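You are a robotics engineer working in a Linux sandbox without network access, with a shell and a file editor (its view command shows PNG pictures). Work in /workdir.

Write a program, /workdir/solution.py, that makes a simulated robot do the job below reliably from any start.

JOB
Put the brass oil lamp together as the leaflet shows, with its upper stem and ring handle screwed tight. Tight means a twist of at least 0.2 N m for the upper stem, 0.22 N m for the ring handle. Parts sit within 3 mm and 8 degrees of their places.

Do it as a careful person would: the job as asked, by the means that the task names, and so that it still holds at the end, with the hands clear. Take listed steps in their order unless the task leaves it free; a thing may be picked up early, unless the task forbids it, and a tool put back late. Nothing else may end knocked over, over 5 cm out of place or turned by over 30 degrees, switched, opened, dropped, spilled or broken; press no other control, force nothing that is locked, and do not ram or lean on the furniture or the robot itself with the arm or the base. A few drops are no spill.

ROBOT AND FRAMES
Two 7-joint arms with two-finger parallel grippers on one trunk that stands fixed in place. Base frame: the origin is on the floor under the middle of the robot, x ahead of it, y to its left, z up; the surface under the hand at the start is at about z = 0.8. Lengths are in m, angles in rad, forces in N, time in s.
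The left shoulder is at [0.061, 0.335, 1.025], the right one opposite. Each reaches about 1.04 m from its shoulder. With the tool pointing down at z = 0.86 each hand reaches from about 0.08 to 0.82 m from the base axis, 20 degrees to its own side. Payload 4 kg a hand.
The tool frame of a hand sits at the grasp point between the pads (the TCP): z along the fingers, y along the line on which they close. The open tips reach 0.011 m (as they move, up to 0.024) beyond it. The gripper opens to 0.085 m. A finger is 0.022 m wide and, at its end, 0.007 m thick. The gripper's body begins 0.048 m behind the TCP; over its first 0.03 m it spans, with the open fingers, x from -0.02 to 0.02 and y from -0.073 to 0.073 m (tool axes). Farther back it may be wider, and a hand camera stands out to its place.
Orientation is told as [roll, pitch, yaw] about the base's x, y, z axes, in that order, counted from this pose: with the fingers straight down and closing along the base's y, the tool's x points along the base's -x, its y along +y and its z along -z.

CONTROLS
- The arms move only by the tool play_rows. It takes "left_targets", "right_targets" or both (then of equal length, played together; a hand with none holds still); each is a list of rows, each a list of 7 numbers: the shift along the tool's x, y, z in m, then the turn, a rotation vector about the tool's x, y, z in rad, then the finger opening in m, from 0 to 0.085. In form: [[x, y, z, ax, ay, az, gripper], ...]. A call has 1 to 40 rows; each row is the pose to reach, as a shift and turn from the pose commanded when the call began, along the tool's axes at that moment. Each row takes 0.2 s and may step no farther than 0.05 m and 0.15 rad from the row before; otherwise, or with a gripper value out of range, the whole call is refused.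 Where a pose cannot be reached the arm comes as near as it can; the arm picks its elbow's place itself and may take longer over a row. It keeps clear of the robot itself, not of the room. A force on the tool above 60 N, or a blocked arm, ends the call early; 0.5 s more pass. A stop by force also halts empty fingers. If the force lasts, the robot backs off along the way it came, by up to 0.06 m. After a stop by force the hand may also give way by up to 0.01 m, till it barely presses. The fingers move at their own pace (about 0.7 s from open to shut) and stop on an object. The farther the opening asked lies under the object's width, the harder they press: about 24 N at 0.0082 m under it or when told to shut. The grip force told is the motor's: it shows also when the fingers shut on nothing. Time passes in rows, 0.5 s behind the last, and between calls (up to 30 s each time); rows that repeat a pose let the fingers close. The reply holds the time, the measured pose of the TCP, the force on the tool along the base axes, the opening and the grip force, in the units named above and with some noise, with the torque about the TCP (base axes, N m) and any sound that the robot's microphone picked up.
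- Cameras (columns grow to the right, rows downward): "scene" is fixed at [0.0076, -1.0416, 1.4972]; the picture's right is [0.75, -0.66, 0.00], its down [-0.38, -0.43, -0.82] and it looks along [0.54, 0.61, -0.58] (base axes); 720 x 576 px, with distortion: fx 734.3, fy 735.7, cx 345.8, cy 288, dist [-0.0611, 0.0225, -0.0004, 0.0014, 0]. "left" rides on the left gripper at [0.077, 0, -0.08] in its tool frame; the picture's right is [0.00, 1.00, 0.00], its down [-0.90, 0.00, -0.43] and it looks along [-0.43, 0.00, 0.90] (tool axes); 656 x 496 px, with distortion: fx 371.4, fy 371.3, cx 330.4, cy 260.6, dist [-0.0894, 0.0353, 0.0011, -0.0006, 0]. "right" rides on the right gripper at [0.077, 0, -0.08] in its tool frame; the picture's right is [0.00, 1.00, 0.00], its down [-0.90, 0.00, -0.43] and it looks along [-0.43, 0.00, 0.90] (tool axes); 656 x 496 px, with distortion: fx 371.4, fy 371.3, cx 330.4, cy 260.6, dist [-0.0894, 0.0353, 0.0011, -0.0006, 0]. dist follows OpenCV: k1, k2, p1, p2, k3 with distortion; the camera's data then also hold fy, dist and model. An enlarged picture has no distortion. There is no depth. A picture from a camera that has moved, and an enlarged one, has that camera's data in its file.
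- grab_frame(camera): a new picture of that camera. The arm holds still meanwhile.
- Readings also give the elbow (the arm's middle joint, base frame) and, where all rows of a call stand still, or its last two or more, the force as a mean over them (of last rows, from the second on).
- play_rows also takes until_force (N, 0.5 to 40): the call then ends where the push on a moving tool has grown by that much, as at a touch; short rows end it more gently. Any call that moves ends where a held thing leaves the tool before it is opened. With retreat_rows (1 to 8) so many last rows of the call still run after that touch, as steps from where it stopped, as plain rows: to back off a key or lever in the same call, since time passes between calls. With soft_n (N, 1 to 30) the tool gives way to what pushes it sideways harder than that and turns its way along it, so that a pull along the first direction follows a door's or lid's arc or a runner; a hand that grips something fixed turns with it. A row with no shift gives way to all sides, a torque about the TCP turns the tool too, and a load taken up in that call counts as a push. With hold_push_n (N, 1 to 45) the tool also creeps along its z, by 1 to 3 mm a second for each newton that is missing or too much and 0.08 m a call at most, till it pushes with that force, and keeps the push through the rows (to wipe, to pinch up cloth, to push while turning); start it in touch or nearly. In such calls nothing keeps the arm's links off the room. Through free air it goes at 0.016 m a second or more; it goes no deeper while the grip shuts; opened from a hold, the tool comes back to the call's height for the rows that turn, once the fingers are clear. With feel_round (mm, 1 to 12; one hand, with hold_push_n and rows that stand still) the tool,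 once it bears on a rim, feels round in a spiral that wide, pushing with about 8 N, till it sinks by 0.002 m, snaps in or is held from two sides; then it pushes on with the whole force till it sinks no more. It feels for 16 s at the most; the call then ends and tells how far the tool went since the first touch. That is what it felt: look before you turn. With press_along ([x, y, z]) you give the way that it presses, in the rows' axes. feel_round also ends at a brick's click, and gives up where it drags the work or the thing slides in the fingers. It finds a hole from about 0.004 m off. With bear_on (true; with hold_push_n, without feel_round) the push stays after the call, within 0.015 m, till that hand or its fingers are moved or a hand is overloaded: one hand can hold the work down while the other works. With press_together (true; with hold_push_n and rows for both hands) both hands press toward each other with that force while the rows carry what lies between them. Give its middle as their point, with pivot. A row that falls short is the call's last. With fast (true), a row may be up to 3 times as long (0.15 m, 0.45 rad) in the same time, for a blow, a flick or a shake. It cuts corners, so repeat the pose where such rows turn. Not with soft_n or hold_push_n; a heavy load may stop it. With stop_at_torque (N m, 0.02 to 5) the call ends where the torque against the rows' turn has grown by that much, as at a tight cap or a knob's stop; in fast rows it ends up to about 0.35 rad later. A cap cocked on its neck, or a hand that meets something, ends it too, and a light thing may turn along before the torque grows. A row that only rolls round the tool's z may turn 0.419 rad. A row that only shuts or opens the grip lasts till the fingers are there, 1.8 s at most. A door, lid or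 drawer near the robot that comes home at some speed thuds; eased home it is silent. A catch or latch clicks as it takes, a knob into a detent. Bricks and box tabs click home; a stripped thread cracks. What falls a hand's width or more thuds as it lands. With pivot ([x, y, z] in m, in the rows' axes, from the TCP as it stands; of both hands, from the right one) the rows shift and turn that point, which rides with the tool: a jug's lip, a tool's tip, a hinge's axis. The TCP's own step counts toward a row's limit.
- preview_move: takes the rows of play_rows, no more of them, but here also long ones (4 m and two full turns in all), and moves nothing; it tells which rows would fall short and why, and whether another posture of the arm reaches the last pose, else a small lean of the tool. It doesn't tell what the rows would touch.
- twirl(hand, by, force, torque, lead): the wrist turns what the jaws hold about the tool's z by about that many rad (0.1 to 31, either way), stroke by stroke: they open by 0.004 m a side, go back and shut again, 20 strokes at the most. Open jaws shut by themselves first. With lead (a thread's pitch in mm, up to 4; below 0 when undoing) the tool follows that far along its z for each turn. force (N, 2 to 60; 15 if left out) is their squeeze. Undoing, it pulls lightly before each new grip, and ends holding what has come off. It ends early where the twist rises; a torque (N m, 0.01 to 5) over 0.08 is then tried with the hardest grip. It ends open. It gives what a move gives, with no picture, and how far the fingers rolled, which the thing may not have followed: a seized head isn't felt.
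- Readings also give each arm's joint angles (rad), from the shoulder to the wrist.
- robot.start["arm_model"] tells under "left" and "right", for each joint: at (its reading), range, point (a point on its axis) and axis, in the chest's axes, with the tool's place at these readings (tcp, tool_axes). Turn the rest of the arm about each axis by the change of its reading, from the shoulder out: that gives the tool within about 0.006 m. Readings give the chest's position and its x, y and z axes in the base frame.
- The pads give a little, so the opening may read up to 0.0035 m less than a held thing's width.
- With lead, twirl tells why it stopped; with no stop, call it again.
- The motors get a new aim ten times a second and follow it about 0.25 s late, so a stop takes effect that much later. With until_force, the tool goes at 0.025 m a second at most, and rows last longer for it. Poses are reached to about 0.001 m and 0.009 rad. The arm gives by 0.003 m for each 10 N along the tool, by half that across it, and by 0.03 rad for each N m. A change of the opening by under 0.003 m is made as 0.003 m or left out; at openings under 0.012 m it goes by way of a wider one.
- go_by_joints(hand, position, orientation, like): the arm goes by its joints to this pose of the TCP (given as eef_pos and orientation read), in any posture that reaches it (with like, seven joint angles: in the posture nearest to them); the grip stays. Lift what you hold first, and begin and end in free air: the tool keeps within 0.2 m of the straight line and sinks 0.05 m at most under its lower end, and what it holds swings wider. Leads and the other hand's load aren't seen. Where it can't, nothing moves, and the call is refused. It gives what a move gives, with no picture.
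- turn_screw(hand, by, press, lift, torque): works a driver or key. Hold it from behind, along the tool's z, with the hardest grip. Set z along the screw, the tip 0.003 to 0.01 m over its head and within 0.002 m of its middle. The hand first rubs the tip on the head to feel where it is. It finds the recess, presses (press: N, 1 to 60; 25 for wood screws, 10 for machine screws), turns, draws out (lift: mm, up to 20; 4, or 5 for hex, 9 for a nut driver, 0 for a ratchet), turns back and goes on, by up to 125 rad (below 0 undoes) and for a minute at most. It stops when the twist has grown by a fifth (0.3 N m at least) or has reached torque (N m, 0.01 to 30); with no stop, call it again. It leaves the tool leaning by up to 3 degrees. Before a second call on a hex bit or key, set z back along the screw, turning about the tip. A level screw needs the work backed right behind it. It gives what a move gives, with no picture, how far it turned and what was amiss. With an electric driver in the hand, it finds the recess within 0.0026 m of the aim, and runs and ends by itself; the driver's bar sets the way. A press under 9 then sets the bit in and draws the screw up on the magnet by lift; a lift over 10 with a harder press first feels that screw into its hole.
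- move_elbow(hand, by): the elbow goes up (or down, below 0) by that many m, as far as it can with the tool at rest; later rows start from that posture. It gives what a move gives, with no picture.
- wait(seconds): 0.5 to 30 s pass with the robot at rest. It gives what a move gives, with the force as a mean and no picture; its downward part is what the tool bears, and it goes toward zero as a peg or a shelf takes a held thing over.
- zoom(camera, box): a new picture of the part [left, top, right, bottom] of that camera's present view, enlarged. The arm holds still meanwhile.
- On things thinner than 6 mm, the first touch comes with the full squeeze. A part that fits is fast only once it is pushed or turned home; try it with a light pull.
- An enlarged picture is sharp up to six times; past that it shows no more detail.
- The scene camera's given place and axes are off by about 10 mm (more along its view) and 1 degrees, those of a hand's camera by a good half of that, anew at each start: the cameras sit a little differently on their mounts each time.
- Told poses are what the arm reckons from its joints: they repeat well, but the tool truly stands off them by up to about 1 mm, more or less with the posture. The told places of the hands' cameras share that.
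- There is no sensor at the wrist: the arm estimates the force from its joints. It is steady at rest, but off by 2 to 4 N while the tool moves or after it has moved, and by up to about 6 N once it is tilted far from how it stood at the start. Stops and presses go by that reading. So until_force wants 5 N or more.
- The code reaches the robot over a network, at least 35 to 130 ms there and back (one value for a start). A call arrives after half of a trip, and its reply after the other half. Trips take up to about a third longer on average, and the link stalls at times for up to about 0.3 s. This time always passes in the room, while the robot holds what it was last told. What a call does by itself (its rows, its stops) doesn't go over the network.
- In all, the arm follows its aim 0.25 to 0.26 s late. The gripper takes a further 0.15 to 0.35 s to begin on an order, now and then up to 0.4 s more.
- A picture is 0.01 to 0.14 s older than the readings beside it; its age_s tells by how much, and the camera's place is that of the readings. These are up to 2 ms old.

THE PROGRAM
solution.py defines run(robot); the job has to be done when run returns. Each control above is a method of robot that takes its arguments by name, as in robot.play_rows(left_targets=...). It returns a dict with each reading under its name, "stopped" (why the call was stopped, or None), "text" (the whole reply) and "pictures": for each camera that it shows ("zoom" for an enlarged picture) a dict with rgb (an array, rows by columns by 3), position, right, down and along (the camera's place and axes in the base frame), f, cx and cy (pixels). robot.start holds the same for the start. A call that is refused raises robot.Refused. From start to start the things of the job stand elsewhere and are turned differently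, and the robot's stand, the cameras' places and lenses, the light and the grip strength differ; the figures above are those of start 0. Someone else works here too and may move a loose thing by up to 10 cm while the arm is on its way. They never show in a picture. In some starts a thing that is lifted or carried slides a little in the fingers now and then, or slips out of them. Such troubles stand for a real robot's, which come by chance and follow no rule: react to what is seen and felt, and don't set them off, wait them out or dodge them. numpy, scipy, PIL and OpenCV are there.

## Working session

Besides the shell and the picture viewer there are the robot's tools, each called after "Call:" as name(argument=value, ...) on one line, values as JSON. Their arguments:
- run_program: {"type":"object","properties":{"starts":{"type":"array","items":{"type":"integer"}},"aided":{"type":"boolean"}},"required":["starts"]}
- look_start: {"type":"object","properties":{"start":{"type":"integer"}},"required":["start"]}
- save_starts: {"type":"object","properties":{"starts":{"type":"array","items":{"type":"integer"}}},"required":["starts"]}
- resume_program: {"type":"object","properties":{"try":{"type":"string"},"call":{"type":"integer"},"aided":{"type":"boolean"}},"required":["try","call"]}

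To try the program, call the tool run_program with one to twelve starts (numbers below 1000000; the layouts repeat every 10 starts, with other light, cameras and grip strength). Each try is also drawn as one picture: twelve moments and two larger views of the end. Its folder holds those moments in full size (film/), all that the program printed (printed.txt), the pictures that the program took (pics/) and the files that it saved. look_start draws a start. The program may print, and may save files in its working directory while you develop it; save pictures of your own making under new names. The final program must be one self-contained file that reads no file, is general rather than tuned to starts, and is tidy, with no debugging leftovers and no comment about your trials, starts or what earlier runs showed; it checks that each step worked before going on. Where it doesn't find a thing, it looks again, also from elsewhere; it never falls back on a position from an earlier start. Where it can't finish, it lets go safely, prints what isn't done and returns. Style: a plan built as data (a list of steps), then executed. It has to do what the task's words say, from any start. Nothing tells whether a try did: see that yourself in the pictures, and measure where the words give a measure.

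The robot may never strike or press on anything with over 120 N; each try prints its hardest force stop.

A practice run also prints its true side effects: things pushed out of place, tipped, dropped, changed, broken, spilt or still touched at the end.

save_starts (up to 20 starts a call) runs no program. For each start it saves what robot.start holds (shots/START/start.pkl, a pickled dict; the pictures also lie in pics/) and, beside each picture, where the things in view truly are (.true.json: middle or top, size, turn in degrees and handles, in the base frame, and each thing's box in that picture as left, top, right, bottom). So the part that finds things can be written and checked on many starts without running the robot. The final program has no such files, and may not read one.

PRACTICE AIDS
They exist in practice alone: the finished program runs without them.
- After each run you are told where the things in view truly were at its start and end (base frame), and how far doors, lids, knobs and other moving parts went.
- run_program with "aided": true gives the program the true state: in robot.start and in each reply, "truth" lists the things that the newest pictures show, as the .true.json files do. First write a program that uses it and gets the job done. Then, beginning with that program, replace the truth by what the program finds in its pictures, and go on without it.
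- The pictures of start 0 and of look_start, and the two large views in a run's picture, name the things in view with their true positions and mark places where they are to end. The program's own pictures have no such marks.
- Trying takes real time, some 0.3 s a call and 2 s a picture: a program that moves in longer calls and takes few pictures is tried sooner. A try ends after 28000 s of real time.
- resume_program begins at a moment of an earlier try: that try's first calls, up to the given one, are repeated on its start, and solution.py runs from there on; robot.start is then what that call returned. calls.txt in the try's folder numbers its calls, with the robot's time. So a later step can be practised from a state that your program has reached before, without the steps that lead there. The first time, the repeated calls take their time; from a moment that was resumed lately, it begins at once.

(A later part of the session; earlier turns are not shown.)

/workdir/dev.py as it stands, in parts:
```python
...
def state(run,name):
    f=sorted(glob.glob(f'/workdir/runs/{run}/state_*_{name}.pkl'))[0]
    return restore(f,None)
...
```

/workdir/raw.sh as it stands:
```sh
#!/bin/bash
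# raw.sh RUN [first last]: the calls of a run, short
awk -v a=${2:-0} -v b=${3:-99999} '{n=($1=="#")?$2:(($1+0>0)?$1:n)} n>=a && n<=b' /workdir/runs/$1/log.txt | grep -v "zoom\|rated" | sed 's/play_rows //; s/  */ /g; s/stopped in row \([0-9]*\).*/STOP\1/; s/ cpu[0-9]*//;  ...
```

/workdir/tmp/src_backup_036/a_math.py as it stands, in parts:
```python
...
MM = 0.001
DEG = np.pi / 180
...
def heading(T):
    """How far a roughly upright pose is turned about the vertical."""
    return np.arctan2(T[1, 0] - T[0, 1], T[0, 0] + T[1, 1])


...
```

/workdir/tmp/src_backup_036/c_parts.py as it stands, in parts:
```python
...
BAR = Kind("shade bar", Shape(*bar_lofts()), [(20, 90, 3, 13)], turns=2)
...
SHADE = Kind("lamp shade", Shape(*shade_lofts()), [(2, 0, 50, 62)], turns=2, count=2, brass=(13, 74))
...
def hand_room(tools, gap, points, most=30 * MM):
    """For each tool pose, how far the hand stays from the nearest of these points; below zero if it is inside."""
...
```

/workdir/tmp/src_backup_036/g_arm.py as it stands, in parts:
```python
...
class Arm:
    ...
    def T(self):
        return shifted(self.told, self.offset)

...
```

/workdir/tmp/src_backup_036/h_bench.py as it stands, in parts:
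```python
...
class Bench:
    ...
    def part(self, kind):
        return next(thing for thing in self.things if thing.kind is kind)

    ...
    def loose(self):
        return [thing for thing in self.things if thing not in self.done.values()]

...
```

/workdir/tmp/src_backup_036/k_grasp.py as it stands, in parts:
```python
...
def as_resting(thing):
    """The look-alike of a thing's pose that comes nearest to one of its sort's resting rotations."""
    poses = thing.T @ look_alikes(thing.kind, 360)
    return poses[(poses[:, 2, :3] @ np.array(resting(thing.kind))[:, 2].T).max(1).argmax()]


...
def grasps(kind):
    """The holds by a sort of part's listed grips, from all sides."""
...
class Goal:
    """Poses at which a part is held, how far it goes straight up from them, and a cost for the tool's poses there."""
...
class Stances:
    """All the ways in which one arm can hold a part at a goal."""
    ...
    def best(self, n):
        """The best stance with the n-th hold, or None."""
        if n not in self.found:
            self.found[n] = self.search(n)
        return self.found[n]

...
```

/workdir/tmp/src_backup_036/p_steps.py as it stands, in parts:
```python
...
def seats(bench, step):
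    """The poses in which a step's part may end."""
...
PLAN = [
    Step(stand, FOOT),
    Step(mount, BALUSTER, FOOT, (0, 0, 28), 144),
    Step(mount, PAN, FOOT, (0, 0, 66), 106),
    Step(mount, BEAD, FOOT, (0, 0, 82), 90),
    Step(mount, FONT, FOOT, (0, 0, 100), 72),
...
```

```bash
cd /workdir && cat src/k_grasp.py && cat dev.py && ls runs/036_start50/*.pkl
```

```text
# ---------------------------------------------------------------- ways to hold a part

PAD_HALF, PAD_LENGTH = 11 * MM, 37 * MM


@dataclass
class Holds:
    """Tool poses in a part's frame with the widths held and how poor each is; any of turns may be applied to them."""
    poses: np.ndarray
    widths: np.ndarray
    costs: np.ndarray
    turns: np.ndarray

    def __getitem__(self, some):
        return Holds(self.poses[some], self.widths[some], self.costs[some], self.turns)

    def fitting(self, kind):
        """Those with which nothing but the pads comes near the part, the best first."""
        fits, openings = np.zeros(len(self.poses), bool), np.ceil(self.widths / MM) * MM + 3 * MM
        for opening in np.unique(openings):
            fits[openings == opening] = hand_room(self.poses[openings == opening], opening, kind.shape.cloud(2.5 * MM), 2 * MM) > 1 * MM
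        return self[fits][np.argsort(self.costs[fits])]


def look_alikes(kind, steps=24):
    """The turns of a sort of part that make no difference to a grip."""
    count = kind.turns or steps
    turns = spin(np.arange(count) * 2 * np.pi / count)
    return np.r_[turns, turns @ pose(np.diag([1.0, -1.0, -1.0]), UP * kind.height)] if kind.flips else turns


def as_resting(thing):
    """The look-alike of a thing's pose that comes nearest to one of its sort's resting rotations."""
    poses = thing.T @ look_alikes(thing.kind, 360)
    return poses[(poses[:, 2, :3] @ np.array(resting(thing.kind))[:, 2].T).max(1).argmax()]


@functools.cache
def grasps(kind):
    """The holds by a sort of part's listed grips, from all sides."""
    rows, offsets = [], MM * np.array(list(itertools.product((-8, -5, -2.5, 0, 2.5, 5, 8), (2, 3.5, 5.5, 8, 13))))
    for (width, closing, low, high), pitch in itertools.product(kind.grips, range(-120, 181, 5)):
        tip, spots = fingertip(width * MM), np.outer(np.linspace(low, high, 5) * MM, UP)
        middle = pose(rot(UP * (closing - 90) * DEG) @ TOOL_DOWN @ rot(pitch * DEG * EY), spots[2])
        for across, depth in offsets[pitch % 2::2]:
            G = middle @ pose(p=(across, 0, depth - tip))
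            x, _, z = apply(inv(G), spots).T
            touch = ramp(np.minimum(PAD_HALF - np.abs(x), tip - z), 0, 4.5 * MM).mean()
            if touch > 0.35:
                cost = 2.5 * (1 - touch) + 10 * abs(across) + 0.25 * min(abs(pitch - 44) * DEG, 1.5)
                rows.append((G, width * MM, cost + 0.6 * (high - low < 4)))
    return Holds(*map(np.array, zip(*rows)), look_alikes(kind)).fitting(kind)


def pinches(thing, batches=12, count=1000):
    """Holds from above for a thing as it lies, wherever the two pads meet it squarely; good enough to shift it."""
    chance, T, shape = np.random.default_rng(0), as_resting(thing), thing.kind.shape
    points, found = shape.cloud(max(1.5 * MM, shape.radius / 20)).astype(np.float32), []
    for _ in range(batches):
        yaw, tilt, across, depth = chance.uniform((0, -50 * DEG, -9 * MM, 2 * MM), (2 * np.pi, 70 * DEG, 9 * MM, 12 * MM), (count, 4)).T
        lean = rot(np.outer(chance.normal(0, 7 * DEG, count), EX))
        tips = inv(T) @ tool_pose(apply(T, chance.choice(points, count)), yaw, tilt) @ pose(lean, np.c_[across, 0 * yaw, depth])
        x, y, z = np.moveaxis((points - tips[:, None, :3, 3].astype(np.float32)) @ tips[:, :3, :3].astype(np.float32), 2, 0)
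        margin = np.minimum(PAD_HALF - np.abs(x), np.minimum(-z, PAD_LENGTH + z))
        ends, margins, centres = [], [], []
        for side in (y, -y):
            ends.append(np.where(margin > 0, side, -1).max(1))
            touched = (margin > 0) & (side > ends[-1][:, None] - 0.3 * MM)
            margins.append(np.where(touched, margin, 0).max(1))
            centres.append(np.c_[(x * touched).sum(1), (z * touched).sum(1)] / np.maximum(touched.sum(1), 1)[:, None])
        widths, margins = sum(ends), np.minimum(*margins)
        skew = np.linalg.norm(centres[0] - centres[1], axis=1) / np.maximum(widths, 5 * MM)
        good = (margins > 2 * MM) & (skew < 0.25) & (widths > 3.5 * MM) & (widths < WIDE_OPEN - 6 * MM)
        shift = np.c_[0 * yaw, (ends[0] - ends[1]) / 2, -fingertip(np.clip(widths, 0, WIDE_OPEN))]
        found.append([part[good] for part in (tips @ pose(p=shift), widths, 1.5 + 4 * skew + 2 * ramp(margins, 6 * MM, 2 * MM))])
    return Holds(*map(np.concatenate, zip(*found)), np.eye(4)[None]).fitting(thing.kind)


# ---------------------------------------------------------------- choosing how to take a part and put it down

BACK_OFF = np.array([8, 18, 30, 45]) * MM
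OVER_GROUND, BESIDE_THINGS = 0.8 * MM, 1.5 * MM


@dataclass
class Goal:
    """Poses at which a part is held, how far it goes straight up from them, and a cost for the tool's poses there."""
    poses: np.ndarray
    rise: float
    cost: callable = lambda tools: 0.0


@dataclass
class Stance:
    """How the hand stands at a part: it comes or goes open by way of back, and laden by way of above."""
    cost: float
    tool: np.ndarray
    part: np.ndarray
    opening: float
    back: np.ndarray
    above: np.ndarray
    q_back: np.ndarray
    q_above: np.ndarray


class Stances:
    """All the ways in which one arm can hold a part at a goal."""

    def __init__(self, bench, arm, thing, goal, holds, widths):
        self.bench, self.arm, self.kind, poses = bench, arm, thing.kind, goal.poses
        self.poses, self.rise, self.widths = poses, goal.rise, widths
        self.tools = poses @ holds[:, None]
        middles = (poses @ pose(p=thing.kind.shape.middle))[:, :3, 3]
        lowest = np.array([(tools[:, 2, :3] @ self.corners(n).T).min(1) + tools[:, 2, 3] for n, tools in enumerate(self.tools)])
        free = lowest > bench.ground(middles, -0.015) + OVER_GROUND
        _, first, group = np.unique(np.c_[holds[:, :3, :3].reshape(-1, 9), widths].round(3) + 0.0, True, True, axis=0)
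        reach = np.full((len(first), len(poses)), np.inf)
        np.minimum.at(reach, group.ravel(), np.where(free, 0, np.inf))
        for some in np.array_split(np.argwhere(reach == 0), 1 + reach.size // 2000):
            reach[tuple(some.T)] = self.reaches(self.tools[first[some[:, 0]], some[:, 1]])[1].min(1) if len(some) else 0
        self.rough = np.where(free, reach[group.ravel()] + goal.cost(self.tools), np.inf)
        self.bound = self.rough.min(1)
        points = np.concatenate([bench.cloud([thing]), Space.of_arm(arm.other, arm.other.rest, Space.MARGIN)])
        away = cKDTree(middles).query(points)[0]
        self.points = np.r_[points[away < 0.08], thin_out(points[(away >= 0.08) & (away < 0.45)], 8 * MM)]
        self.tree = cKDTree(self.points)
        self.found = {}

    def corners(self, n):
        return hand_corners(round(self.widths[n] + 2 * MM, 3))

    def reaches(self, tools):
        """Postures for tool poses with their costs; those that the arm has failed to get to cost more."""
        q, low = self.arm.chain.postures(tools)
        high = self.arm.chain.postures(shifted(tools, UP * self.rise))[1]
        shunned = sum(2 * ramp(effort(q, other), 1.0, 0.3) for other in self.arm.shunned)
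        across = 3 * ramp(SIDE[self.arm.hand] * tools[:, 1:2, 3], -0.15, -0.35)
        return q, (low + high) / 2 + 0.08 * effort(q, self.arm.q) + across + shunned

    def best(self, n):
        """The best stance with the n-th hold, or None."""
        if n not in self.found:
            self.found[n] = self.search(n)
        return self.found[n]

    def search(self, n):
        options = np.argsort(self.rough[n])[:min(40, np.isfinite(self.rough[n]).sum())]
        clear = self.bench.above_ground(self.tools[n, options], self.corners(n))
        options, clear = options[clear > OVER_GROUND], clear[clear > OVER_GROUND]
        room = hand_room(self.tools[n, options], self.widths[n] + 6 * MM, self.points, 10 * MM)
        costs = np.where(room > BESIDE_THINGS, self.rough[n, options] + ramp(clear, 5 * MM, OVER_GROUND) ** 2, np.inf)
        bounds, best = costs + self.cramped(room), None
        for k in np.argsort(bounds)[:4]:
            if bounds[k] < (best.cost if best else np.inf):
                stance = self.checked(n, options[k], costs[k])
                best = stance if stance and (not best or stance.cost < best.cost) else best
        return best

    @staticmethod
    def cramped(room):
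        return ramp(room, 10 * MM, BESIDE_THINGS) ** 2

    def follow(self, q, tools):
        """The postures along these tool poses if they are easy and free, else None."""
        chain = self.arm.chain
        path = chain.follow(q, tools)
        if path is None or np.isinf(chain.strain(path)).any():
            return None
        return path if self.tree.query(chain.spine(path), distance_upper_bound=0.08)[0].min() > 0.07 else None

    def checked(self, n, k, base_cost):
        tool, width = self.tools[n, k], self.widths[n]
        above = shifted(tool, np.outer(np.linspace(0, self.rise, 2 + int(self.rise / 0.015)), UP))
        laden = hand_room(above, width, self.points, 10 * MM).min()
        (q,), (costs,) = self.reaches(tool[None])
        paths = (self.follow(start, above[[0, len(above) // 2, -1]]) for start in q[np.argsort(costs)[:min(3, np.isfinite(costs).sum())]])
        rising = next((path for path in paths if path is not None), None) if laden > BESIDE_THINGS else None
        if rising is None:
            return None
        own, best = apply(self.poses[k], self.kind.shape.cloud(3 * MM)), None
        ways = [(-tool[:3, 2], 0.0), (UP, 0.1)]
        ways += [(tool[:3, 0], 0.5), (-tool[:3, 0], 0.5)] if self.rise == 0 else []
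        for spare, (way, extra) in itertools.product((18 * MM, 11 * MM, 6 * MM), ways):
            cost = base_cost + extra + 0.7 * ramp(spare, 18 * MM, 6 * MM) ** 2
            if best and cost + self.cramped(laden) >= best.cost:
                continue
            opening, back = min(width + spare, WIDE_OPEN), shifted(tool, np.outer(np.r_[0, BACK_OFF], way))
            room = min(hand_room(back, opening, self.points, 10 * MM).min(), hand_room(back[1:], opening, own, 3 * MM).min() * 4,
                       self.bench.above_ground(back, hand_corners(opening)).min() * 10, laden)
            cost += self.cramped(room)
            leaving = self.follow(rising[0], back[-1:]) if room > BESIDE_THINGS and not (best and cost >= best.cost) else None
            if leaving is not None:
                best = Stance(cost, tool, self.poses[k], opening, back[-1], above[-1], leaving[-1], rising[-1])
        return best


@dataclass
class Transfer:
    cost: float
    arm: Arm
    thing: Thing
    hold: np.ndarray
    width: float
    pick: Stance
    place: Stance


def plan_transfer(bench, arm, thing, holds, goals, beat=np.inf):
    """The best way for one arm to take a thing by one of these holds to one of these goals, or None."""
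    T = as_resting(thing)
    lever = np.cross(T[2, :3], thing.kind.shape.cloud(3 * MM).mean(0) - (holds.poses @ pose(p=0.012 * UP))[:, :3, 3])
    costs = holds.costs + np.linalg.norm(lever, axis=1) / 0.05 * (abs(T[2, 2]) < 0.8 or len(holds.turns) == 1)
    for kind, hand, hold in bench.tried:
        alike = (holds.poses[:, :3, :3] * hold[:3, :3]).sum((1, 2)) > 1 + 2 * np.cos(30 * DEG)
        costs = costs + 0.6 * (kind is thing.kind and hand == arm.hand) * alike
    picks, best = Stances(bench, arm, thing, Goal(T @ holds.turns, 0.035), holds.poses, holds.widths), None
    for goal in goals:
        some = [n for n in np.nonzero(costs + picks.bound < beat)[0] if picks.found.get(n, True)]
        if not some:
            break
        places = Stances(bench, arm, thing, goal, holds.poses[some], holds.widths[some])
        bound = (costs + picks.bound)[some] + places.bound
        for m in np.argsort(bound):
            if bound[m] >= beat:
                break
            n = some[m]
            pick = picks.best(n)
            place = pick and costs[n] + pick.cost + places.bound[m] < beat and places.best(m)
            cost = costs[n] + pick.cost + place.cost + 0.15 * max(effort(pick.q_above, place.q_above) - 1.5, 0) if place else np.inf
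            if cost < beat:
                best = Transfer(cost, arm, thing, holds.poses[n], holds.widths[n], pick, place)
                beat = 0.9 * best.cost - 0.1
    return best
"""dev helpers: loads src modules into one namespace"""
import glob,os,sys,pickle,time,json
sys.path.insert(0,'/workdir')
for _f in sorted(glob.glob('/workdir/src/[a-x]_*.py')):
    exec(compile(open(_f).read(),_f,'exec'),globals())
def keep(v,*a,**k): return v
VERBOSE=True
def note(*w):
    if VERBOSE: print(*map(_fmt,w))
from mont import mont
from lg import load
def overlay(v,bodies,others=(),crop=None,up=1,gamma=0.75,flip=False,col=None):
    im=(255*(v.rgb/255.)**gamma).astype(np.uint8)
    if up!=1: im=cv2.resize(im,None,fx=up,fy=up,interpolation=cv2.INTER_CUBIC)
    allp=[]
    for i,(s,T) in enumerate(bodies):
        at,n,l,o=visible_edges(v,s,T,[*others,*[b for j,b in enumerate(bodies) if j!=i],*fingers_in(v)],most=3000)
        uv=(v.project(at)[0]+.5)*up-.5; allp.append(uv)
        for p,k,nn in zip(uv,o,n):
            t=np.array([nn[1],-nn[0]])*1.5
            cv2.line(im,tuple(((p-t)*16).astype(int).tolist()),tuple(((p+t)*16).astype(int).tolist()),col or ((255,0,255) if k else (0,255,255)),1,cv2.LINE_AA,4)
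    if crop is not None and len(np.concatenate(allp)):
        P=np.concatenate(allp);a=np.maximum(P.min(0)-crop,0).astype(int);b=(P.max(0)+crop).astype(int);im=im[a[1]:b[1],a[0]:b[0]]
    return np.ascontiguousarray(im[::-1,::-1] if flip else im)
def views(run,name='views.pkl'):
    out=[];f=open(f'/workdir/runs/{run}/{name}','rb')
    while True:
        try: tag,d,more=pickle.load(f)
        except EOFError: return out
        v=View.__new__(View);v.__dict__.update(d);v.rgb=cv2.imdecode(d['rgb'],1);v._layers=None;v.tag=tag;v.more=more;out.append(v)
KIND={k.name:k for k in KINDS}
def truth(start):
    d={}
    for c in ('scene','left','right'):
        for t in json.load(open(f'/workdir/shots/{start%10}/pics/000_{c}.true.json'))['things']: d[(t['name'],tuple(t['centre']))]=t
    return [t for t in d.values() if t['name'] in KIND]
def truth_thing(t):
    k=KIND[t['name']];R=rot(UP*t['yaw']*DEG)
    return Thing(k,pose(R,np.array(t['centre'])-R@k.shape.middle))
def state(run,name):
    f=sorted(glob.glob(f'/workdir/runs/{run}/state_*_{name}.pkl'))[0]
    return restore(f,None)
def survey_views(run):
    b,arms=state(run,'survey')[:2]
    for a in arms.values(): a.gain=np.ones(3,np.float32)
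    V=[arms[v.hand].correct(v) for v in views(run) if v.tag=='survey']
    for a in arms.values(): balance(a,V[::2],b.table)
    return b,arms,[arms[v.hand].correct(v) for v in V]
SURVEYS=['011_start10','011_start11','011_start12','011_start13','010_start4','010_start5','011_start16','011_start17','012_start18','012_start19']
def start_of(run): return int(run.split('start')[1])
CLOSE=['013_start2%d'%i for i in range(5)]+['014_start2%d'%i for i in range(5,10)]
runs/036_start50/state_0145_survey.pkl
runs/036_start50/state_0186_s0.pkl
runs/036_start50/state_0213_s1.pkl
runs/036_start50/state_0240_s2.pkl
runs/036_start50/state_0265_s3.pkl
runs/036_start50/state_0289_s4.pkl
runs/036_start50/state_0313_s5.pkl
runs/036_start50/state_0338_s6.pkl
runs/036_start50/state_0363_s7.pkl
runs/036_start50/state_0386_s8.pkl
runs/036_start50/state_0412_s9.pkl
runs/036_start50/state_0437_s10.pkl
runs/036_start50/state_0537_s11.pkl
runs/036_start50/state_0561_s12.pkl
runs/036_start50/state_0585_s13.pkl
runs/036_start50/state_0615_s14.pkl
runs/036_start50/state_0695_s15.pkl
runs/036_start50/state_0718_s16.pkl
runs/036_start50/state_0764_trouble.pkl
runs/036_start50/state_0822_trouble.pkl
runs/036_start50/views.pkl
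```

```bash
cd /workdir && cat > tmp/d1.py <<'EOF'
from dev import *
b,arms=state('036_start50','s16')
step=PLAN[17]
print(step, [ (t.kind.name,(t.middle/MM).round()) for t in b.loose])
print('bar',heading(b.part(BAR).T)/DEG,b.part(BAR).T[:3,3]/MM)
S=seats(b,step); print(S[:,:3,3]/MM)
thing=b.loose[0]
goal=Goal(S,(step.depth+14)*MM,poor_sight)
H=grasps(SHADE); print(len(H.poses))
for arm in arms.values():
    P=Stances(b,arm,thing,goal,H.poses,H.widths)
    print(arm.hand,'finite',np.isfinite(P.bound).sum(), np.sort(P.bound)[:5])
    ok=[n for n in np.argsort(P.bound)[:np.isfinite(P.bound).sum()] if P.best(n)]
    print('ok',len(ok))
    K=Stances(b,arm,thing,Goal(as_resting(thing)@H.turns,0.035),H.poses,H.widths)
    print('pick finite',np.isfinite(K.bound).sum(), 'both',np.isfinite(K.bound+P.bound).sum(), [n for n in ok if np.isfinite(K.bound[n]) and K.best(n)])
    for n in np.argsort(P.bound)[:6]:
        k=P.rough[n].argmin(); T=P.tools[n,k]
        print(n,P.bound[n],T[:3,3]/MM,T[:3,2],T[:3,0],'room',hand_room(T[None],H.widths[n]+6*MM,P.points,10*MM)/MM)
EOF
python3 -m tmp.d1; cat src/f_chain.py
```

```text
mount the lamp shade [('lamp shade', array([ 699., -294.,  852.]))]
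bar -144.1768972000909 [ 567.3857  -28.1949 1001.0181]
[[ 614.4141    5.7517 1004.2116]
 [ 614.4141    5.7517 1004.2116]]
989
left finite 797 [0.1311 0.1311 0.1311 0.1311 0.1311]
ok 746
pick finite 144 both 144 []
489 0.1310519962166983 [ 610.6891   10.9269 1081.2618] [ 0.2925 -0.4054 -0.866 ] [ 0.5069 -0.7022  0.5   ] room [10.]
503 0.1310519962166983 [ 606.8781   16.2036 1066.5349] [ 0.2925 -0.4054 -0.866 ] [ 0.5069 -0.7022  0.5   ] room [10.]
502 0.1310519962166983 [ 612.7949    8.0094 1081.0296] [ 0.2925 -0.4054 -0.866 ] [ 0.5069 -0.7022  0.5   ] room [10.]
501 0.1310519962166983 [ 614.989     4.9686 1074.5343] [ 0.2925 -0.4054 -0.866 ] [ 0.5069 -0.7022  0.5   ] room [10.]
58 0.1310519962166983 [ 612.0055    9.1024 1077.3646] [ 0.2925 -0.4054 -0.866 ] [ 0.5069 -0.7022  0.5   ] room [10.]
662 0.1310519962166983 [ 611.771     9.4285 1084.0608] [ 0.2925 -0.4054 -0.866 ] [ 0.5069 -0.7022  0.5   ] room [10.]
right finite 0 [inf inf inf inf inf]
ok 0
pick finite 520 both 0 []
0 inf [ 609.4885   12.5877 1068.6404] [ 0.4138 -0.5734 -0.7071] [ 0.4139 -0.5733  0.7071] room [-31.9552]
1 inf [ 610.4202   11.2972 1069.9759] [ 0.3356 -0.4651 -0.8192] [ 0.4795 -0.6642  0.5735] room [9.1262]
2 inf [ 611.0584   10.4133 1070.9498] [ 0.3761 -0.5212 -0.7661] [ 0.4484 -0.6211  0.6428] room [-6.9118]
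3 inf [ 608.8162   13.5189 1067.736 ] [ 0.3761 -0.5212 -0.7661] [ 0.4484 -0.6211  0.6428] room [-11.9118]
4 inf [ 608.7066   13.6705 1067.0488] [ 0.4794 -0.6642 -0.5736] [ 0.3358 -0.465   0.8191] room [-44.793]
5 inf [ 606.8358   16.263  1071.0879] [ 0.4483 -0.6211 -0.6428] [ 0.3763 -0.5212  0.766 ] room [-33.0472]


# ---------------------------------------------------------------- an arm's kinematics

def euler_zyz(R):
    """Both sets of z-y-z angles of rotations, along a new next to last axis."""
    a, c = np.arctan2(R[..., 1, 2], R[..., 0, 2]), np.arctan2(R[..., 2, 1], -R[..., 2, 0])
    b = np.arccos(np.clip(R[..., 2, 2], -1, 1))
    return np.stack([np.stack([a, b, c], -1), np.stack([a + np.pi, -b, c + np.pi], -1)], -2)


class Chain:
    """Seven joints: a shoulder and a wrist of three each, with an elbow between."""
    SWIVELS = np.linspace(-0.6, 1.2, 7)

    def __init__(self, model, chest, side):
        T = np.eye(4)
        axes, points = [], []
        for axis, point, angle in zip(unit(model["axis"]), np.array(model["point"]), model["at"]):
            axes.append(T[:3, :3] @ axis)
            points.append(apply(T, point))
            T = T @ pose(p=point) @ pose(rot(-angle * axis)) @ pose(p=-point)
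        self.home = T @ pose(rot(rotvec(np.array(model["tool_axes"]).T)), model["tcp"])
        self.axes, self.points, self.chest, self.side = np.array(axes), np.array(points), chest, side
        self.limit = np.array(model["range"])
        self.upper, self.fore, self.hand = np.diff([*self.points[[1, 3, 5], 2], self.home[2, 3]])
        self.shoulder = np.array([*self.points[0, :2], self.points[1, 2]])

    def forward(self, q):
        """Tool poses, joint axes and points on them for a stack of postures."""
        R, t = np.tile(self.chest[:3, :3], (len(q), 1, 1)), np.tile(self.chest[:3, 3], (len(q), 1))
        turns = rot((q[..., None] * self.axes).reshape(-1, 3)).reshape(-1, 7, 3, 3)
        axes, points = np.empty((2, len(q), 7, 3))
        for j in range(7):
            axes[:, j], points[:, j] = R @ self.axes[j], R @ self.points[j] + t
            R = R @ turns[:, j]
            t = points[:, j] - R @ self.points[j]
        return pose(R, t) @ self.home, axes, points

    def strain(self, q):
        """How awkward postures are; endless beyond the joints' ranges."""
        spare = np.minimum(q - self.limit[:, 0], self.limit[:, 1] - q)
        cost = (ramp(spare, 0.7, 0.1) ** 2).sum(-1) + 0.4 * ramp(np.abs(q[..., 5]), 0.4, 0.1)
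        cost += 0.03 * (q[..., [0, 2, 4, 6]] ** 2).sum(-1)
        return np.where((spare > (0.1, 0.1, 0.1, 0.22, 0.1, 0.1, 0.1)).all(-1), cost, np.inf)

    def crowding(self, elbow, wrist):
        """A cost for an elbow or wrist, in the chest's frame, that comes near the trunk or over to the other arm's side."""
        near = np.maximum(ramp(elbow[..., 1] * self.side, 0.27, 0.15) * ramp(elbow[..., 0], 0.38, 0.28),
                          ramp(wrist[..., 1] * self.side, 0.34, 0.24) * ramp(wrist[..., 0], 0.28, 0.19))
        near = np.maximum(near, ramp(wrist[..., 1] * self.side, -0.03, -0.22))
        return np.where(near < 1, 2 * near ** 2, np.inf)

    def postures(self, tools):
        """For each tool pose, postures that reach it to a few mm, and how awkward each is."""
        T = inv(self.chest) @ tools
        wrist = T[:, :3, 3] - self.hand * T[:, :3, 2] - self.shoulder
        along = unit(wrist)[:, None]
        bend = np.arccos(np.clip(((wrist ** 2).sum(1) - self.upper ** 2 - self.fore ** 2) / (2 * self.upper * self.fore), -1, 1))
        lift = np.arctan2(self.fore * np.sin(bend), self.upper + self.fore * np.cos(bend))[:, None, None]
        above = unit(UP - along * along[..., 2:])
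        out = np.cos(self.SWIVELS)[:, None] * above + np.sin(self.SWIVELS)[:, None] * self.side * np.cross(above, along)
        z, y = np.cos(lift) * along + np.sin(lift) * out, np.cross(out, along)
        upper = np.stack([np.cross(y, z), y, z], -1)
        fore = upper @ rot(np.outer(bend, EY))[:, None]
        q = np.empty((len(T), len(self.SWIVELS), 2, 2, 7))
        q[..., :3], q[..., 3] = euler_zyz(upper)[:, :, :, None], bend[:, None, None, None]
        q[..., 4:] = euler_zyz(np.swapaxes(fore, -1, -2) @ (T[:, :3, :3] @ self.home[:3, :3].T)[:, None])[:, :, None]
        q = wrap(q * np.sign(self.axes.sum(1)))
        crowded = self.crowding(self.shoulder + self.upper * z, (self.shoulder + wrist)[:, None])
        cost = self.strain(q) + (0.35 * (self.SWIVELS - 0.3) ** 2 + crowded)[..., None, None]
        return q.reshape(len(T), -1, 7), cost.reshape(len(T), -1)

    def follow(self, q, tools):
        """The postures that take the tool through these poses with least motion, or None if it falls short."""
        path = []
        for goal in tools:
            for _ in range(14):
                (T,), (axes,), (points,) = self.forward(q[None])
                error = np.r_[goal[:3, 3] - T[:3, 3], 0.3 * rotvec(goal[:3, :3] @ T[:3, :3].T)]
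                if np.linalg.norm(error) < 0.3 * MM:
                    break
                J = np.c_[np.cross(axes, T[:3, 3] - points), 0.3 * axes].T
                step = J.T @ np.linalg.solve(J @ J.T + 5e-5 * np.eye(6), error)
                q = q + step * min(1, 0.3 / np.abs(step).max())
            else:
                return None
            if (q < self.limit[:, 0] + 0.04).any() or (q > self.limit[:, 1] - 0.04).any():
                return None
            path.append(q)

    def spine(self, q):
        """Points along the upper arm and the forearm for a stack of postures."""
        shoulder, elbow, wrist = np.moveaxis(self.forward(q)[2][:, [1, 3, 5], None], 1, 0)
        share = np.linspace(0, 1, 8)[:, None]
        return np.concatenate([shoulder + (elbow - shoulder) * share[3:], elbow + (wrist - elbow) * share[1:]], 1)
```

```bash
cd /workdir && for s in 50 52 55 57 58 59; do echo "== $s"; grep -E "^# .* (wring|screw|shoved)" runs/036_start$s/log.txt | awk '{ if ($4=="wring") {printf "%s%s:%s(g%s/%d) ", ($5>3?"W":($5>0.3?"B":"t")), ($6=="True"?"!":""), $8, $(NF-1), $NF} else {printf "\n  %s %s %s %s: ", $4,$5,$6,$NF} }' | sed 's/\.\([0-9]\)0\//.\1\//g'; echo; done
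```

```text
== 50

  screw right 0.26 0.38]: W:0.08(g25.6/15) W:-0.02(g25.6/16) W:0.00(g25.6/16) W!:-0.05(g26.0/17) t:0.01(g25.6/44) W!:0.04(g25.6/16) t:0.01(g25.6/44) W:-0.01(g25.6/17) W:0.06(g25.6/17) W!:-0.09(g25.6/16) t:0.02(g25.6/44) W:0.04(g25.6/16) t:0.05(g25.6/44) W!:-0.07(g25.6/16) t:0.15(g25.6/44) t:0.14(g25.6/45) t:0.15(g25.6/44) t:0.29(g25.6/44) t:0.21(g25.6/44) t!:-0.05(g25.6/44) B!:0.02(g25.6/45) B!:-0.09(g25.6/45) B!:-0.04(g25.6/44) B!:-0.15(g25.6/45) 
  shoved oil font -9.67: 
  screw right 1.45 -1.08]: W:0.01(g6.4/41) W:0.02(g6.8/42) W:0.02(g6.8/41) W!:-0.03(g6.8/41) t:0.01(g6.8/44) W:0.03(g6.8/17) W!:-0.03(g6.8/41) t:0.05(g6.8/45) W:-0.04(g6.8/41) W:-0.01(g6.8/41) W!:-0.06(g6.8/40) t:0.18(g6.8/44) t:0.25(g6.8/45) t:0.22(g6.8/44) t:0.29(g6.8/45) t:0.27(g6.8/44) t:0.34(g6.8/44) 
  shoved oil font -9.39: 
  shoved shade bar -18.40: 
== 52

  screw right 0.26 0.43]: W:0.00(g26.0/17) W:0.01(g26.0/17) W:-0.01(g26.0/17) W:-0.03(g26.0/17) W!:0.00(g26.0/6) t:0.04(g26.0/25) 
  SETBACK screw the one: 
  screw right 0.26 0.69]: W:0.04(g25.5/20) W:0.03(g25.5/17) W:0.05(g25.5/17) W!:-0.05(g25.5/17) t:0.21(g25.5/25) t:0.24(g25.5/26) t:0.29(g25.3/25) t!:0.03(g25.5/26) B!:0.02(g25.5/25) B:0.22(g23.2/26) B:0.19(g23.2/25) B!:-0.08(g23.2/25) 
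  shoved oil font -13.91: 
  screw right 1.56 -0.93]: W:0.00(g6.9/23) W:-0.01(g6.4/23) W:-0.08(g6.9/24) W:-0.02(g6.9/24) W:0.06(g6.9/24) W:0.01(g6.9/23) W:0.01(g6.9/24) W!:0.02(g6.9/24) t:0.20(g6.9/25) t:0.15(g6.9/25) t:0.24(g6.9/25) t:0.19(g6.9/26) t:0.25(g7.1/26) t:0.26(g7.1/26) t:0.27(g7.1/26) t:0.33(g7.1/26) t:0.41(g7.1/25) 
  shoved oil font -10.15: 
  shoved shade bar -23.98: 
== 55

  screw left 0.14 -0.14]: W:0.04(g26.7/20) W:0.00(g26.7/19) W:0.01(g26.4/19) W!:-0.01(g23.2/0) t:0.04(g23.2/20) W:0.03(g23.5/0) W:0.00(g23.2/1) W:-0.02(g23.5/0) W:0.02(g23.5/1) W:-0.01(g23.5/2) t:0.00(g23.5/20) W:0.01(g23.5/0) t:0.09(g23.2/20) t:0.02(g23.2/20) t:-0.01(g23.2/20) t:0.02(g23.2/20) t:0.00(g23.2/20) t:0.04(g22.9/20) t:0.04(g22.9/20) t:0.07(g22.9/21) t:-0.03(g22.9/20) t:0.05(g22.9/21) W:-0.02(g23.5/0) t:0.01(g23.5/20) W:0.00(g23.2/0) t:0.02(g23.2/20) W:0.00(g23.2/0) t:0.04(g22.9/20) W:0.02(g23.5/0) t:0.02(g23.2/20) W:0.01(g23.5/0) t:0.00(g23.2/20) W:-0.01(g23.5/0) t:-0.01(g23.2/20) W:0.01(g23.5/0) t:0.03(g23.5/20) W:-0.01(g23.2/1) t:0.02(g23.2/21) W:0.01(g23.5/0) t:0.01(g23.5/20) W:-0.03(g23.2/1) t:0.03(g23.2/20) 
  SETBACK screw the tight: 
  screw left 0.18 0.38]: W:0.05(g25.2/3) W!:-0.06(g26.7/20) t:0.19(g26.7/21) t:0.15(g26.7/20) t:0.13(g26.7/21) t:0.12(g26.7/20) t:0.08(g26.7/21) t:0.06(g26.4/20) t:0.05(g26.1/20) t:0.05(g26.1/20) t:0.18(g25.5/21) t:0.10(g25.5/20) W!:-0.09(g26.7/20) t:0.15(g26.7/21) t:0.16(g27.3/21) t:0.08(g26.7/21) t:0.05(g26.7/20) t:0.06(g26.4/20) t:0.02(g26.1/21) t:0.00(g25.5/20) t:0.19(g25.5/21) t:0.17(g26.1/20) t:0.11(g26.1/20) W!:0.01(g25.5/17) t:0.20(g25.5/21) t:0.27(g26.1/20) t:0.20(g26.1/21) t:0.23(g26.4/20) t:0.18(g26.7/20) t:0.17(g26.7/21) t:0.15(g26.7/20) t:0.12(g26.7/20) t:0.12(g26.7/20) t:0.05(g26.4/20) B:0.17(g26.7/20) B:0.05(g26.1/20) B:0.13(g26.7/20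) B!:0.01(g26.1/20) 
  shoved oil font -22.71: 
  screw left 0.46 -1.68]: W:0.09(g6.7/7) W:0.02(g6.7/5) W!:-0.01(g6.7/5) t:0.01(g6.7/20) W:0.04(g6.7/6) W:0.00(g6.7/4) W:0.01(g6.7/4) W:-0.01(g6.7/5) W:0.01(g6.7/8) W!:0.21(g9.3/10) t:0.35(g7.5/20) 
  shoved shade bar -4.92: 
== 57

  screw right 0.34 ]: W!:-0.04(g27.2/20) t:0.00(g26.7/41) W:0.00(g26.7/20) W:0.01(g26.7/20) W:0.05(g26.7/20) W!:0.00(g26.7/19) t:-0.02(g22.7/42) W:-0.01(g23.2/1) W:0.00(g23.5/0) W:-0.06(g23.5/0) W:-0.01(g23.5/3) t:0.04(g23.5/41) W:0.00(g23.2/0) t:0.07(g22.7/41) W:-0.01(g23.5/1) t:0.00(g23.5/41) W!:0.00(g23.2/0) t:0.01(g23.2/41) W:-0.01(g23.2/0) t:0.01(g22.7/42) W:-0.01(g23.5/1) t:0.02(g23.5/41) W:0.01(g23.2/0) t:0.07(g23.2/41) W:-0.03(g23.2/0) t:0.14(g23.2/42) t:0.04(g23.2/42) t:0.03(g23.2/42) t:0.18(g23.2/42) t:0.11(g23.2/41) t:0.15(g23.2/41) t:0.12(g23.2/41) t:0.21(g23.2/41) t:0.20(g23.2/41) t:0.19(g23.2/41) W:0.04(g23.5/1) t:0.27(g23.5/42) t:0.26(g23.5/42) t:0.22(g23.5/41) t:0.22(g23.2/41) t:0.31(g23.2/41) B!:-0.07(g22.7/41) B!:-0.11(g22.7/41) B!:-0.07(g22.7/41) B!:-0.10(g22.7/41) 
  shoved oil font -20.02: 
  shoved shade bar -5.02: 
  screw right 1.48 -0.95]: W!:-0.04(g6.5/40) t:0.01(g6.5/42) W:-0.02(g6.5/38) W:0.09(g6.5/39) W:0.02(g6.5/39) W!:0.06(g6.5/39) t:0.02(g6.5/41) W:0.02(g6.5/39) W:-0.10(g6.5/39) W:-0.02(g6.5/38) W:-0.02(g6.5/38) t:0.04(g6.5/41) W!:-0.02(g6.7/39) t:0.17(g6.7/41) t:0.24(g6.7/41) t:0.22(g6.7/41) t:0.27(g6.7/41) t:0.22(g6.7/42) t:0.26(g6.7/41) t:0.27(g6.7/41) t:0.46(g6.7/41) 
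  shoved oil font -9.98: 
  shoved shade bar -23.72: 
== 58

  screw left 0.20 -0.24]: W:-0.02(g26.0/18) W:0.05(g26.0/18) W!:-0.03(g26.0/17) t:0.03(g26.0/36) W:-0.01(g26.0/16) W:-0.04(g26.0/17) W!:0.03(g26.4/18) t:0.03(g26.4/36) 
  SETBACK screw the one: 
  screw left 0.23 -0.25]: W:0.04(g25.6/18) W:0.02(g22.8/9) W:-0.08(g23.6/2) W:0.07(g23.6/0) W:0.12(g23.6/2) W:-0.01(g23.6/0) W:0.02(g23.6/0) W:-0.02(g23.6/2) W:0.01(g23.6/0) t:0.09(g23.6/37) t:0.09(g23.6/36) t:0.12(g23.6/37) t:0.04(g23.6/37) t:0.18(g23.6/36) t:0.12(g23.6/36) t:0.24(g23.6/36) t:0.28(g23.6/37) t:0.18(g23.6/36) t:0.16(g23.2/37) B!:-0.04(g22.8/36) B!:-0.08(g23.2/37) B!:-0.06(g23.2/36) B!:-0.06(g23.2/37) 
  shoved oil font -15.00: 
  screw left 0.62 0.07]: W:0.07(g6.4/34) W:0.00(g6.4/34) W:0.00(g6.8/33) W:0.03(g6.8/34) W:-0.10(g6.8/34) W:0.06(g6.8/34) W:-0.07(g6.8/33) W:-0.03(g6.8/33) W!:-0.03(g6.8/33) t:0.24(g6.8/36) t:0.15(g6.8/36) t:0.26(g6.8/36) t:0.30(g6.8/36) t:0.25(g6.8/36) t:0.32(g7.2/36) t:0.33(g7.2/36) t:0.26(g7.2/36) t:0.35(g7.2/36) 
  shoved oil font -12.55: 
  shoved shade bar -28.27: 
== 59

  screw left 0.17 -0.11]: W:0.00(g26.8/21) W:0.03(g26.8/21) W:-0.08(g26.8/21) W!:-0.02(g26.8/20) t:0.03(g26.8/22) W:0.09(g26.8/21) W:0.00(g26.8/20) W:0.00(g26.8/20) W:0.00(g26.8/20) W:0.03(g24.4/2) t:0.09(g23.1/22) t:0.08(g23.1/21) t:0.10(g23.1/21) t:0.08(g23.1/21) t:0.13(g23.1/22) t:0.10(g23.1/22) t:0.17(g23.1/21) t:0.20(g23.7/21) t:0.25(g23.7/21) t:0.14(g23.7/21) B:0.17(g23.7/22) B:0.27(g23.7/22) B:0.24(g23.7/21) B!:-0.02(g23.1/21) 
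  shoved oil font -22.03: 
  screw left 0.51 -0.33]: W:0.01(g6.8/8) W:0.01(g6.8/8) W:0.00(g6.8/7) W:0.00(g6.8/5) W:0.01(g6.8/7) W:0.03(g6.8/8) W:-0.01(g6.8/8) W:0.05(g6.8/5) W!:0.16(g9.2/8) t:0.23(g7.2/22) t:0.21(g7.2/22) t:0.29(g7.2/21) t:0.31(g7.5/21) t:0.39(g7.5/22) 
  shoved oil font -6.21: 
  shoved shade bar -15.65: 
```

```bash
cd /workdir
grep -n thud runs/036_start5*/log.txt runs/031_start41/log.txt runs/038*/log.txt | cut -c1-150; W=170 ./raw.sh 036_start53 $(( $(grep -m1 -E "^# [0-9]+ cpu[0-9]+ screw" runs/036_start53/log.txt | awk '{print $2}') + 4 )) 9999 | head -48
```

```text
runs/036_start51/log.txt:677:    TEXT heard: thud
runs/036_start53/log.txt:718:    TEXT heard: thud, thud, thud
runs/031_start41/log.txt:590:    TEXT heard: thud, thud, thud
428 t673 go_by_joints r {'position': [0.524, -0.038, 1.085]} -> [ 523.9 -38.3 1084.6] F [ 1. 1.9 -0.6] M [-0.48 0.28 0.09] gap 44.9/0 
429 t674 r n2 [ 0.43 -0.51 39.29 0.23 -0.12 -0.1 44. ] -> [ 524. -37.9 1045.5] F [ 0.5 -0.1 -0.1] M [ 0. 0.2 -0.01] gap 44.9/0 
430 t674 r n1 [ 0.03 0.96 0.23 -0.28 0.17 -0.1 44. ] -> [ 524.6 -38.8 1045.5] F [ 0. -0.6 -1.9] M [-0.03 0.09 -0.05] gap 44.9/0 
# 432 pick upper stem right [0.78 0.84] [237. 249.] [ 0.72 0.84 -0.9 ] 0.00
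433 t675 r n1 [ 1.34 -0.18 1.13 0. -0.06 0.3 44. ] -> [ 525.4 -38.2 1044. ] F [ 0. -0.4 -1. ] M [-0.04 0.04 -0.09] gap 44.9/0 
434 t678 r n9 [ 0.3 -0.33 44.63 0. -0.06 -0.28 44. ] {'until_force': 12} -> [525.7 -37.3 999.6] F [0.5 2.2 0.2] M [-0.48 0.16 -0.04] gap 44.9/0 
435 t679 r n1 [g23.] -> [526.9 -38.4 999.7] F [ 1.5 -0.1 -0.1] M [-0.47 0.01 -0.1 ] gap 25.6/17 
436 t690 r n34 [ 0. 0. 0.68 0. 0. 154.1 23. ] {0.23} -> [526. -39.7 999.1] F [ 2. -1.5 -1. ] M [-0.27 0.35 0.07] gap 25.6/17 
437 t691 r n1 [g44.] -> [525.4 -37.4 999.1] F [ 1.1 0.7 -1.1] M [-0.09 0.32 0.02] gap 43.7/0 
# 437 wring 3.14 False twist 0.05 [526.01 -38.87 999.2 ] 0.68 25.60 17.2
438 t695 r n8 [ 0. 0. 0. 0. 0. -180.01 44. ] -> [525.3 -37.8 998.8] F [ 0.8 0.1 -0.7] M [-0.06 0.17 -0.04] gap 43.7/0 
439 t696 r n1 [-0.81 1.49 -0.6 0. 0. 0. 44. ] -> [526. -38.3 999.8] F [ 1. 0.2 -1.4] M [-0.14 0.23 -0.06] gap 43.7/0 
440 t697 r n1 [g23.] -> [526.3 -38.8 999.7] F [-1.6 -1.3 -1.5] M [-0.09 0.25 -0.15] gap 25.6/18 
441 t702 r n36 [ 0. 0. 0.72 0. 0. 162.87 23. ] {0.23} -> [526.5 -38.9 999.4] F [-0.3 1.5 -0.5] M [-0.4 0.14 -0.01] gap 25.6/17 STOP13
442 t703 r n1 [g44.] -> [526.5 -38.9 999.4] F [ 0.2 1.9 -0.5] M [-0.41 0.1 0.02] gap 43.7/0 
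# 442 wring 3.14 True twist -0.03 [526.01 -38.87 999.2 ] 2.40 25.60 17.4
443 t705 r n1 [g0.] -> [526.5 -38.9 999.5] F [ 0.2 2. -0.4] M [-0.42 0.12 0.01] gap 25.6/26 
444 t708 r n15 [0. 0. 0.02 0. 0. 4.01 0. ] {0.42} -> [526.5 -38.9 999.4] F [0.2 0.7 1.1] M [-0.21 0.09 0.05] gap 25.6/26 
445 t709 r n1 [g44.] -> [526.5 -38.9 999.4] F [0.1 0.8 1. ] M [-0.23 0.09 0.02] gap 43.7/0 
# 445 wring 0.07 False twist 0.03 [526.01 -38.87 999.2 ] 2.34 25.60 26.0
446 t713 r n8 [ 0. 0. 0. 0. 0. -180.01 44. ] -> [526.5 -38.7 999.7] F [ 0.9 1.1 -0.6] M [-0.17 0.23 -0.03] gap 43.7/0 
447 t714 r n1 [ 0.13 -0.33 0.3 0. 0. 0. 44. ] -> [526.4 -38.6 999.7] F [ 0.9 1.1 -0.7] M [-0.18 0.25 -0.03] gap 43.7/0 
448 t715 r n1 [g23.] -> [527.1 -38.9 998.9] F [ 2.7 2.8 -0.5] M [ 0.01 0.2 -0.06] gap 25.6/18 
449 t728 r n40 [ 0. 0. 0.8 0. 0. 180.01 23. ] {0.23} -> [526. -39.2 998.3] F [-2.1 -1. -1.1] M [-0.17 0.44 -0.06] gap 25.6/18 
450 t729 r n1 [g44.] -> [526.5 -39.5 998.6] F [ 0.4 0.3 -0.6] M [-0.11 0.2 0.04] gap 43.7/0 
# 450 wring 3.14 False twist -0.10 [526.11 -38.87 998.4 ] 2.32 25.60 17.9
451 t732 r n8 [ 0. 0. 0. 0. 0. -180.01 44. ] -> [526.5 -39.6 998.7] F [ 0.5 1.7 -1.7] M [-0.33 0.16 -0.05] gap 43.7/0 
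452 t733 r n1 [-0.18 0.52 0.1 0. 0. 0. 44. ] -> [526.7 -38.3 998.7] F [ 0.5 0.7 -1.7] M [-0.18 0.25 -0.05] gap 43.7/0 
453 t734 r n1 [g23.] -> [526.8 -39.1 998.8] F [-0.6 0.2 -1.6] M [-0.35 0.04 0.04] gap 25.6/18 
454 t743 r n40 [ 0. 0. 0.8 0. 0. 180.01 23. ] {0.23} -> [526.2 -39. 998. ] F [-1.7 -3.1 -0.6] M [-0.02 0.2 0.15] gap 25.6/18 
455 t745 r n1 [g44.] -> [527. -38.4 997.8] F [ 0.9 0.2 -1.5] M [-0.15 0.12 0.05] gap 43.7/0 
# 455 wring 3.14 False twist 0.10 [526.06 -38.87 998.2 ] 2.31 25.60 18.1
456 t748 r n8 [ 0. 0. 0. 0. 0. -180.01 44. ] -> [526.7 -38.7 997.7] F [ 0.5 -0.7 -0.7] M [0.14 0.23 0.02] gap 43.7/0 
457 t749 r n1 [ 0.28 -0.29 -0.7 0. 0. 0. 44. ] -> [526.7 -38.5 998.3] F [ 0.2 -0.6 -0.7] M [0.11 0.2 0. ] gap 43.7/0 
458 t750 r n1 [g23.] -> [526.8 -39. 998.6] F [ 0. -0.1 -0.7] M [0.03 0.16 0.02] gap 25.6/18 
459 t759 r n40 [ 0. 0. 0.8 0. 0. 180.01 23. ] {0.23} -> [526.1 -39. 998. ] F [-0.1 1. -0.9] M [-0.1 -0.03 0. ] gap 25.6/18 
460 t760 r n1 [g44.] -> [526.1 -39. 998. ] F [-0.1 0.8 -0.9] M [-0.15 -0.01 0. ] gap 43.7/0 
# 460 wring 3.14 False twist 0.00 [526.01 -38.82 998.1 ] 2.31 25.60 18.1
461 t764 r n8 [ 0. 0. 0. 0. 0. -180.01 44. ] -> [526.4 -38.6 997.1] F [-0.1 0.5 -1.6] M [-0.18 0.04 0.04] gap 43.7/0 
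462 t765 r n1 [ 0.05 -0.39 -1.2 0. 0. 0. 44. ] -> [526.4 -38.6 998.5] F [ 0.8 0.4 -1.9] M [-0.22 0.16 -0.03] gap 43.7/0 
463 t766 r n1 [g23.] -> [526.6 -38.9 998.6] F [ 0.9 0.5 -1.9] M [-0.18 0.14 0. ] gap 25.6/18 
464 t775 r n40 [ 0. 0. 0.8 0. 0. 180.01 23. ] {0.23} -> [526.3 -39.1 998.1] F [-0.2 0.9 -2.1] M [-0.07 0.11 0.03] gap 25.6/18 
465 t776 r n1 [g44.] -> [526.6 -39.4 998.1] F [-0.4 0.7 -2.1] M [-0.12 0.02 0.07] gap 43.9/0 
# 465 wring 3.14 False twist -0.04 [526.01 -38.82 998.15] 2.31 25.60 18.0
466 t779 r n8 [ 0. 0. 0. 0. 0. -180.01 44. ] -> [526.2 -39. 997.4] F [ 0.3 1.1 -1.6] M [-0.17 0.16 0.01] gap 43.7/0 
467 t780 r n1 [-0.24 -0.06 -0.95 0. 0. 0. 44. ] -> [526.8 -39.8 998.6] F [ 0.1 0.7 -2.2] M [-0.16 0.21 0.06] gap 43.9/0 
468 t782 r n1 [g23.] -> [526.6 -39. 998.8] F [-0.1 1.1 -1.6] M [-0.07 0.14 -0.01] gap 25.6/18 
469 t792 r n40 [ 0. 0. 0.8 0. 0. 180.01 23. ] {0.23} -> [ 526.7 -39.4 1000.7] F [-1.5 3.1 0.2] M [0. 0.15 0.05] gap 23.2/13 
```

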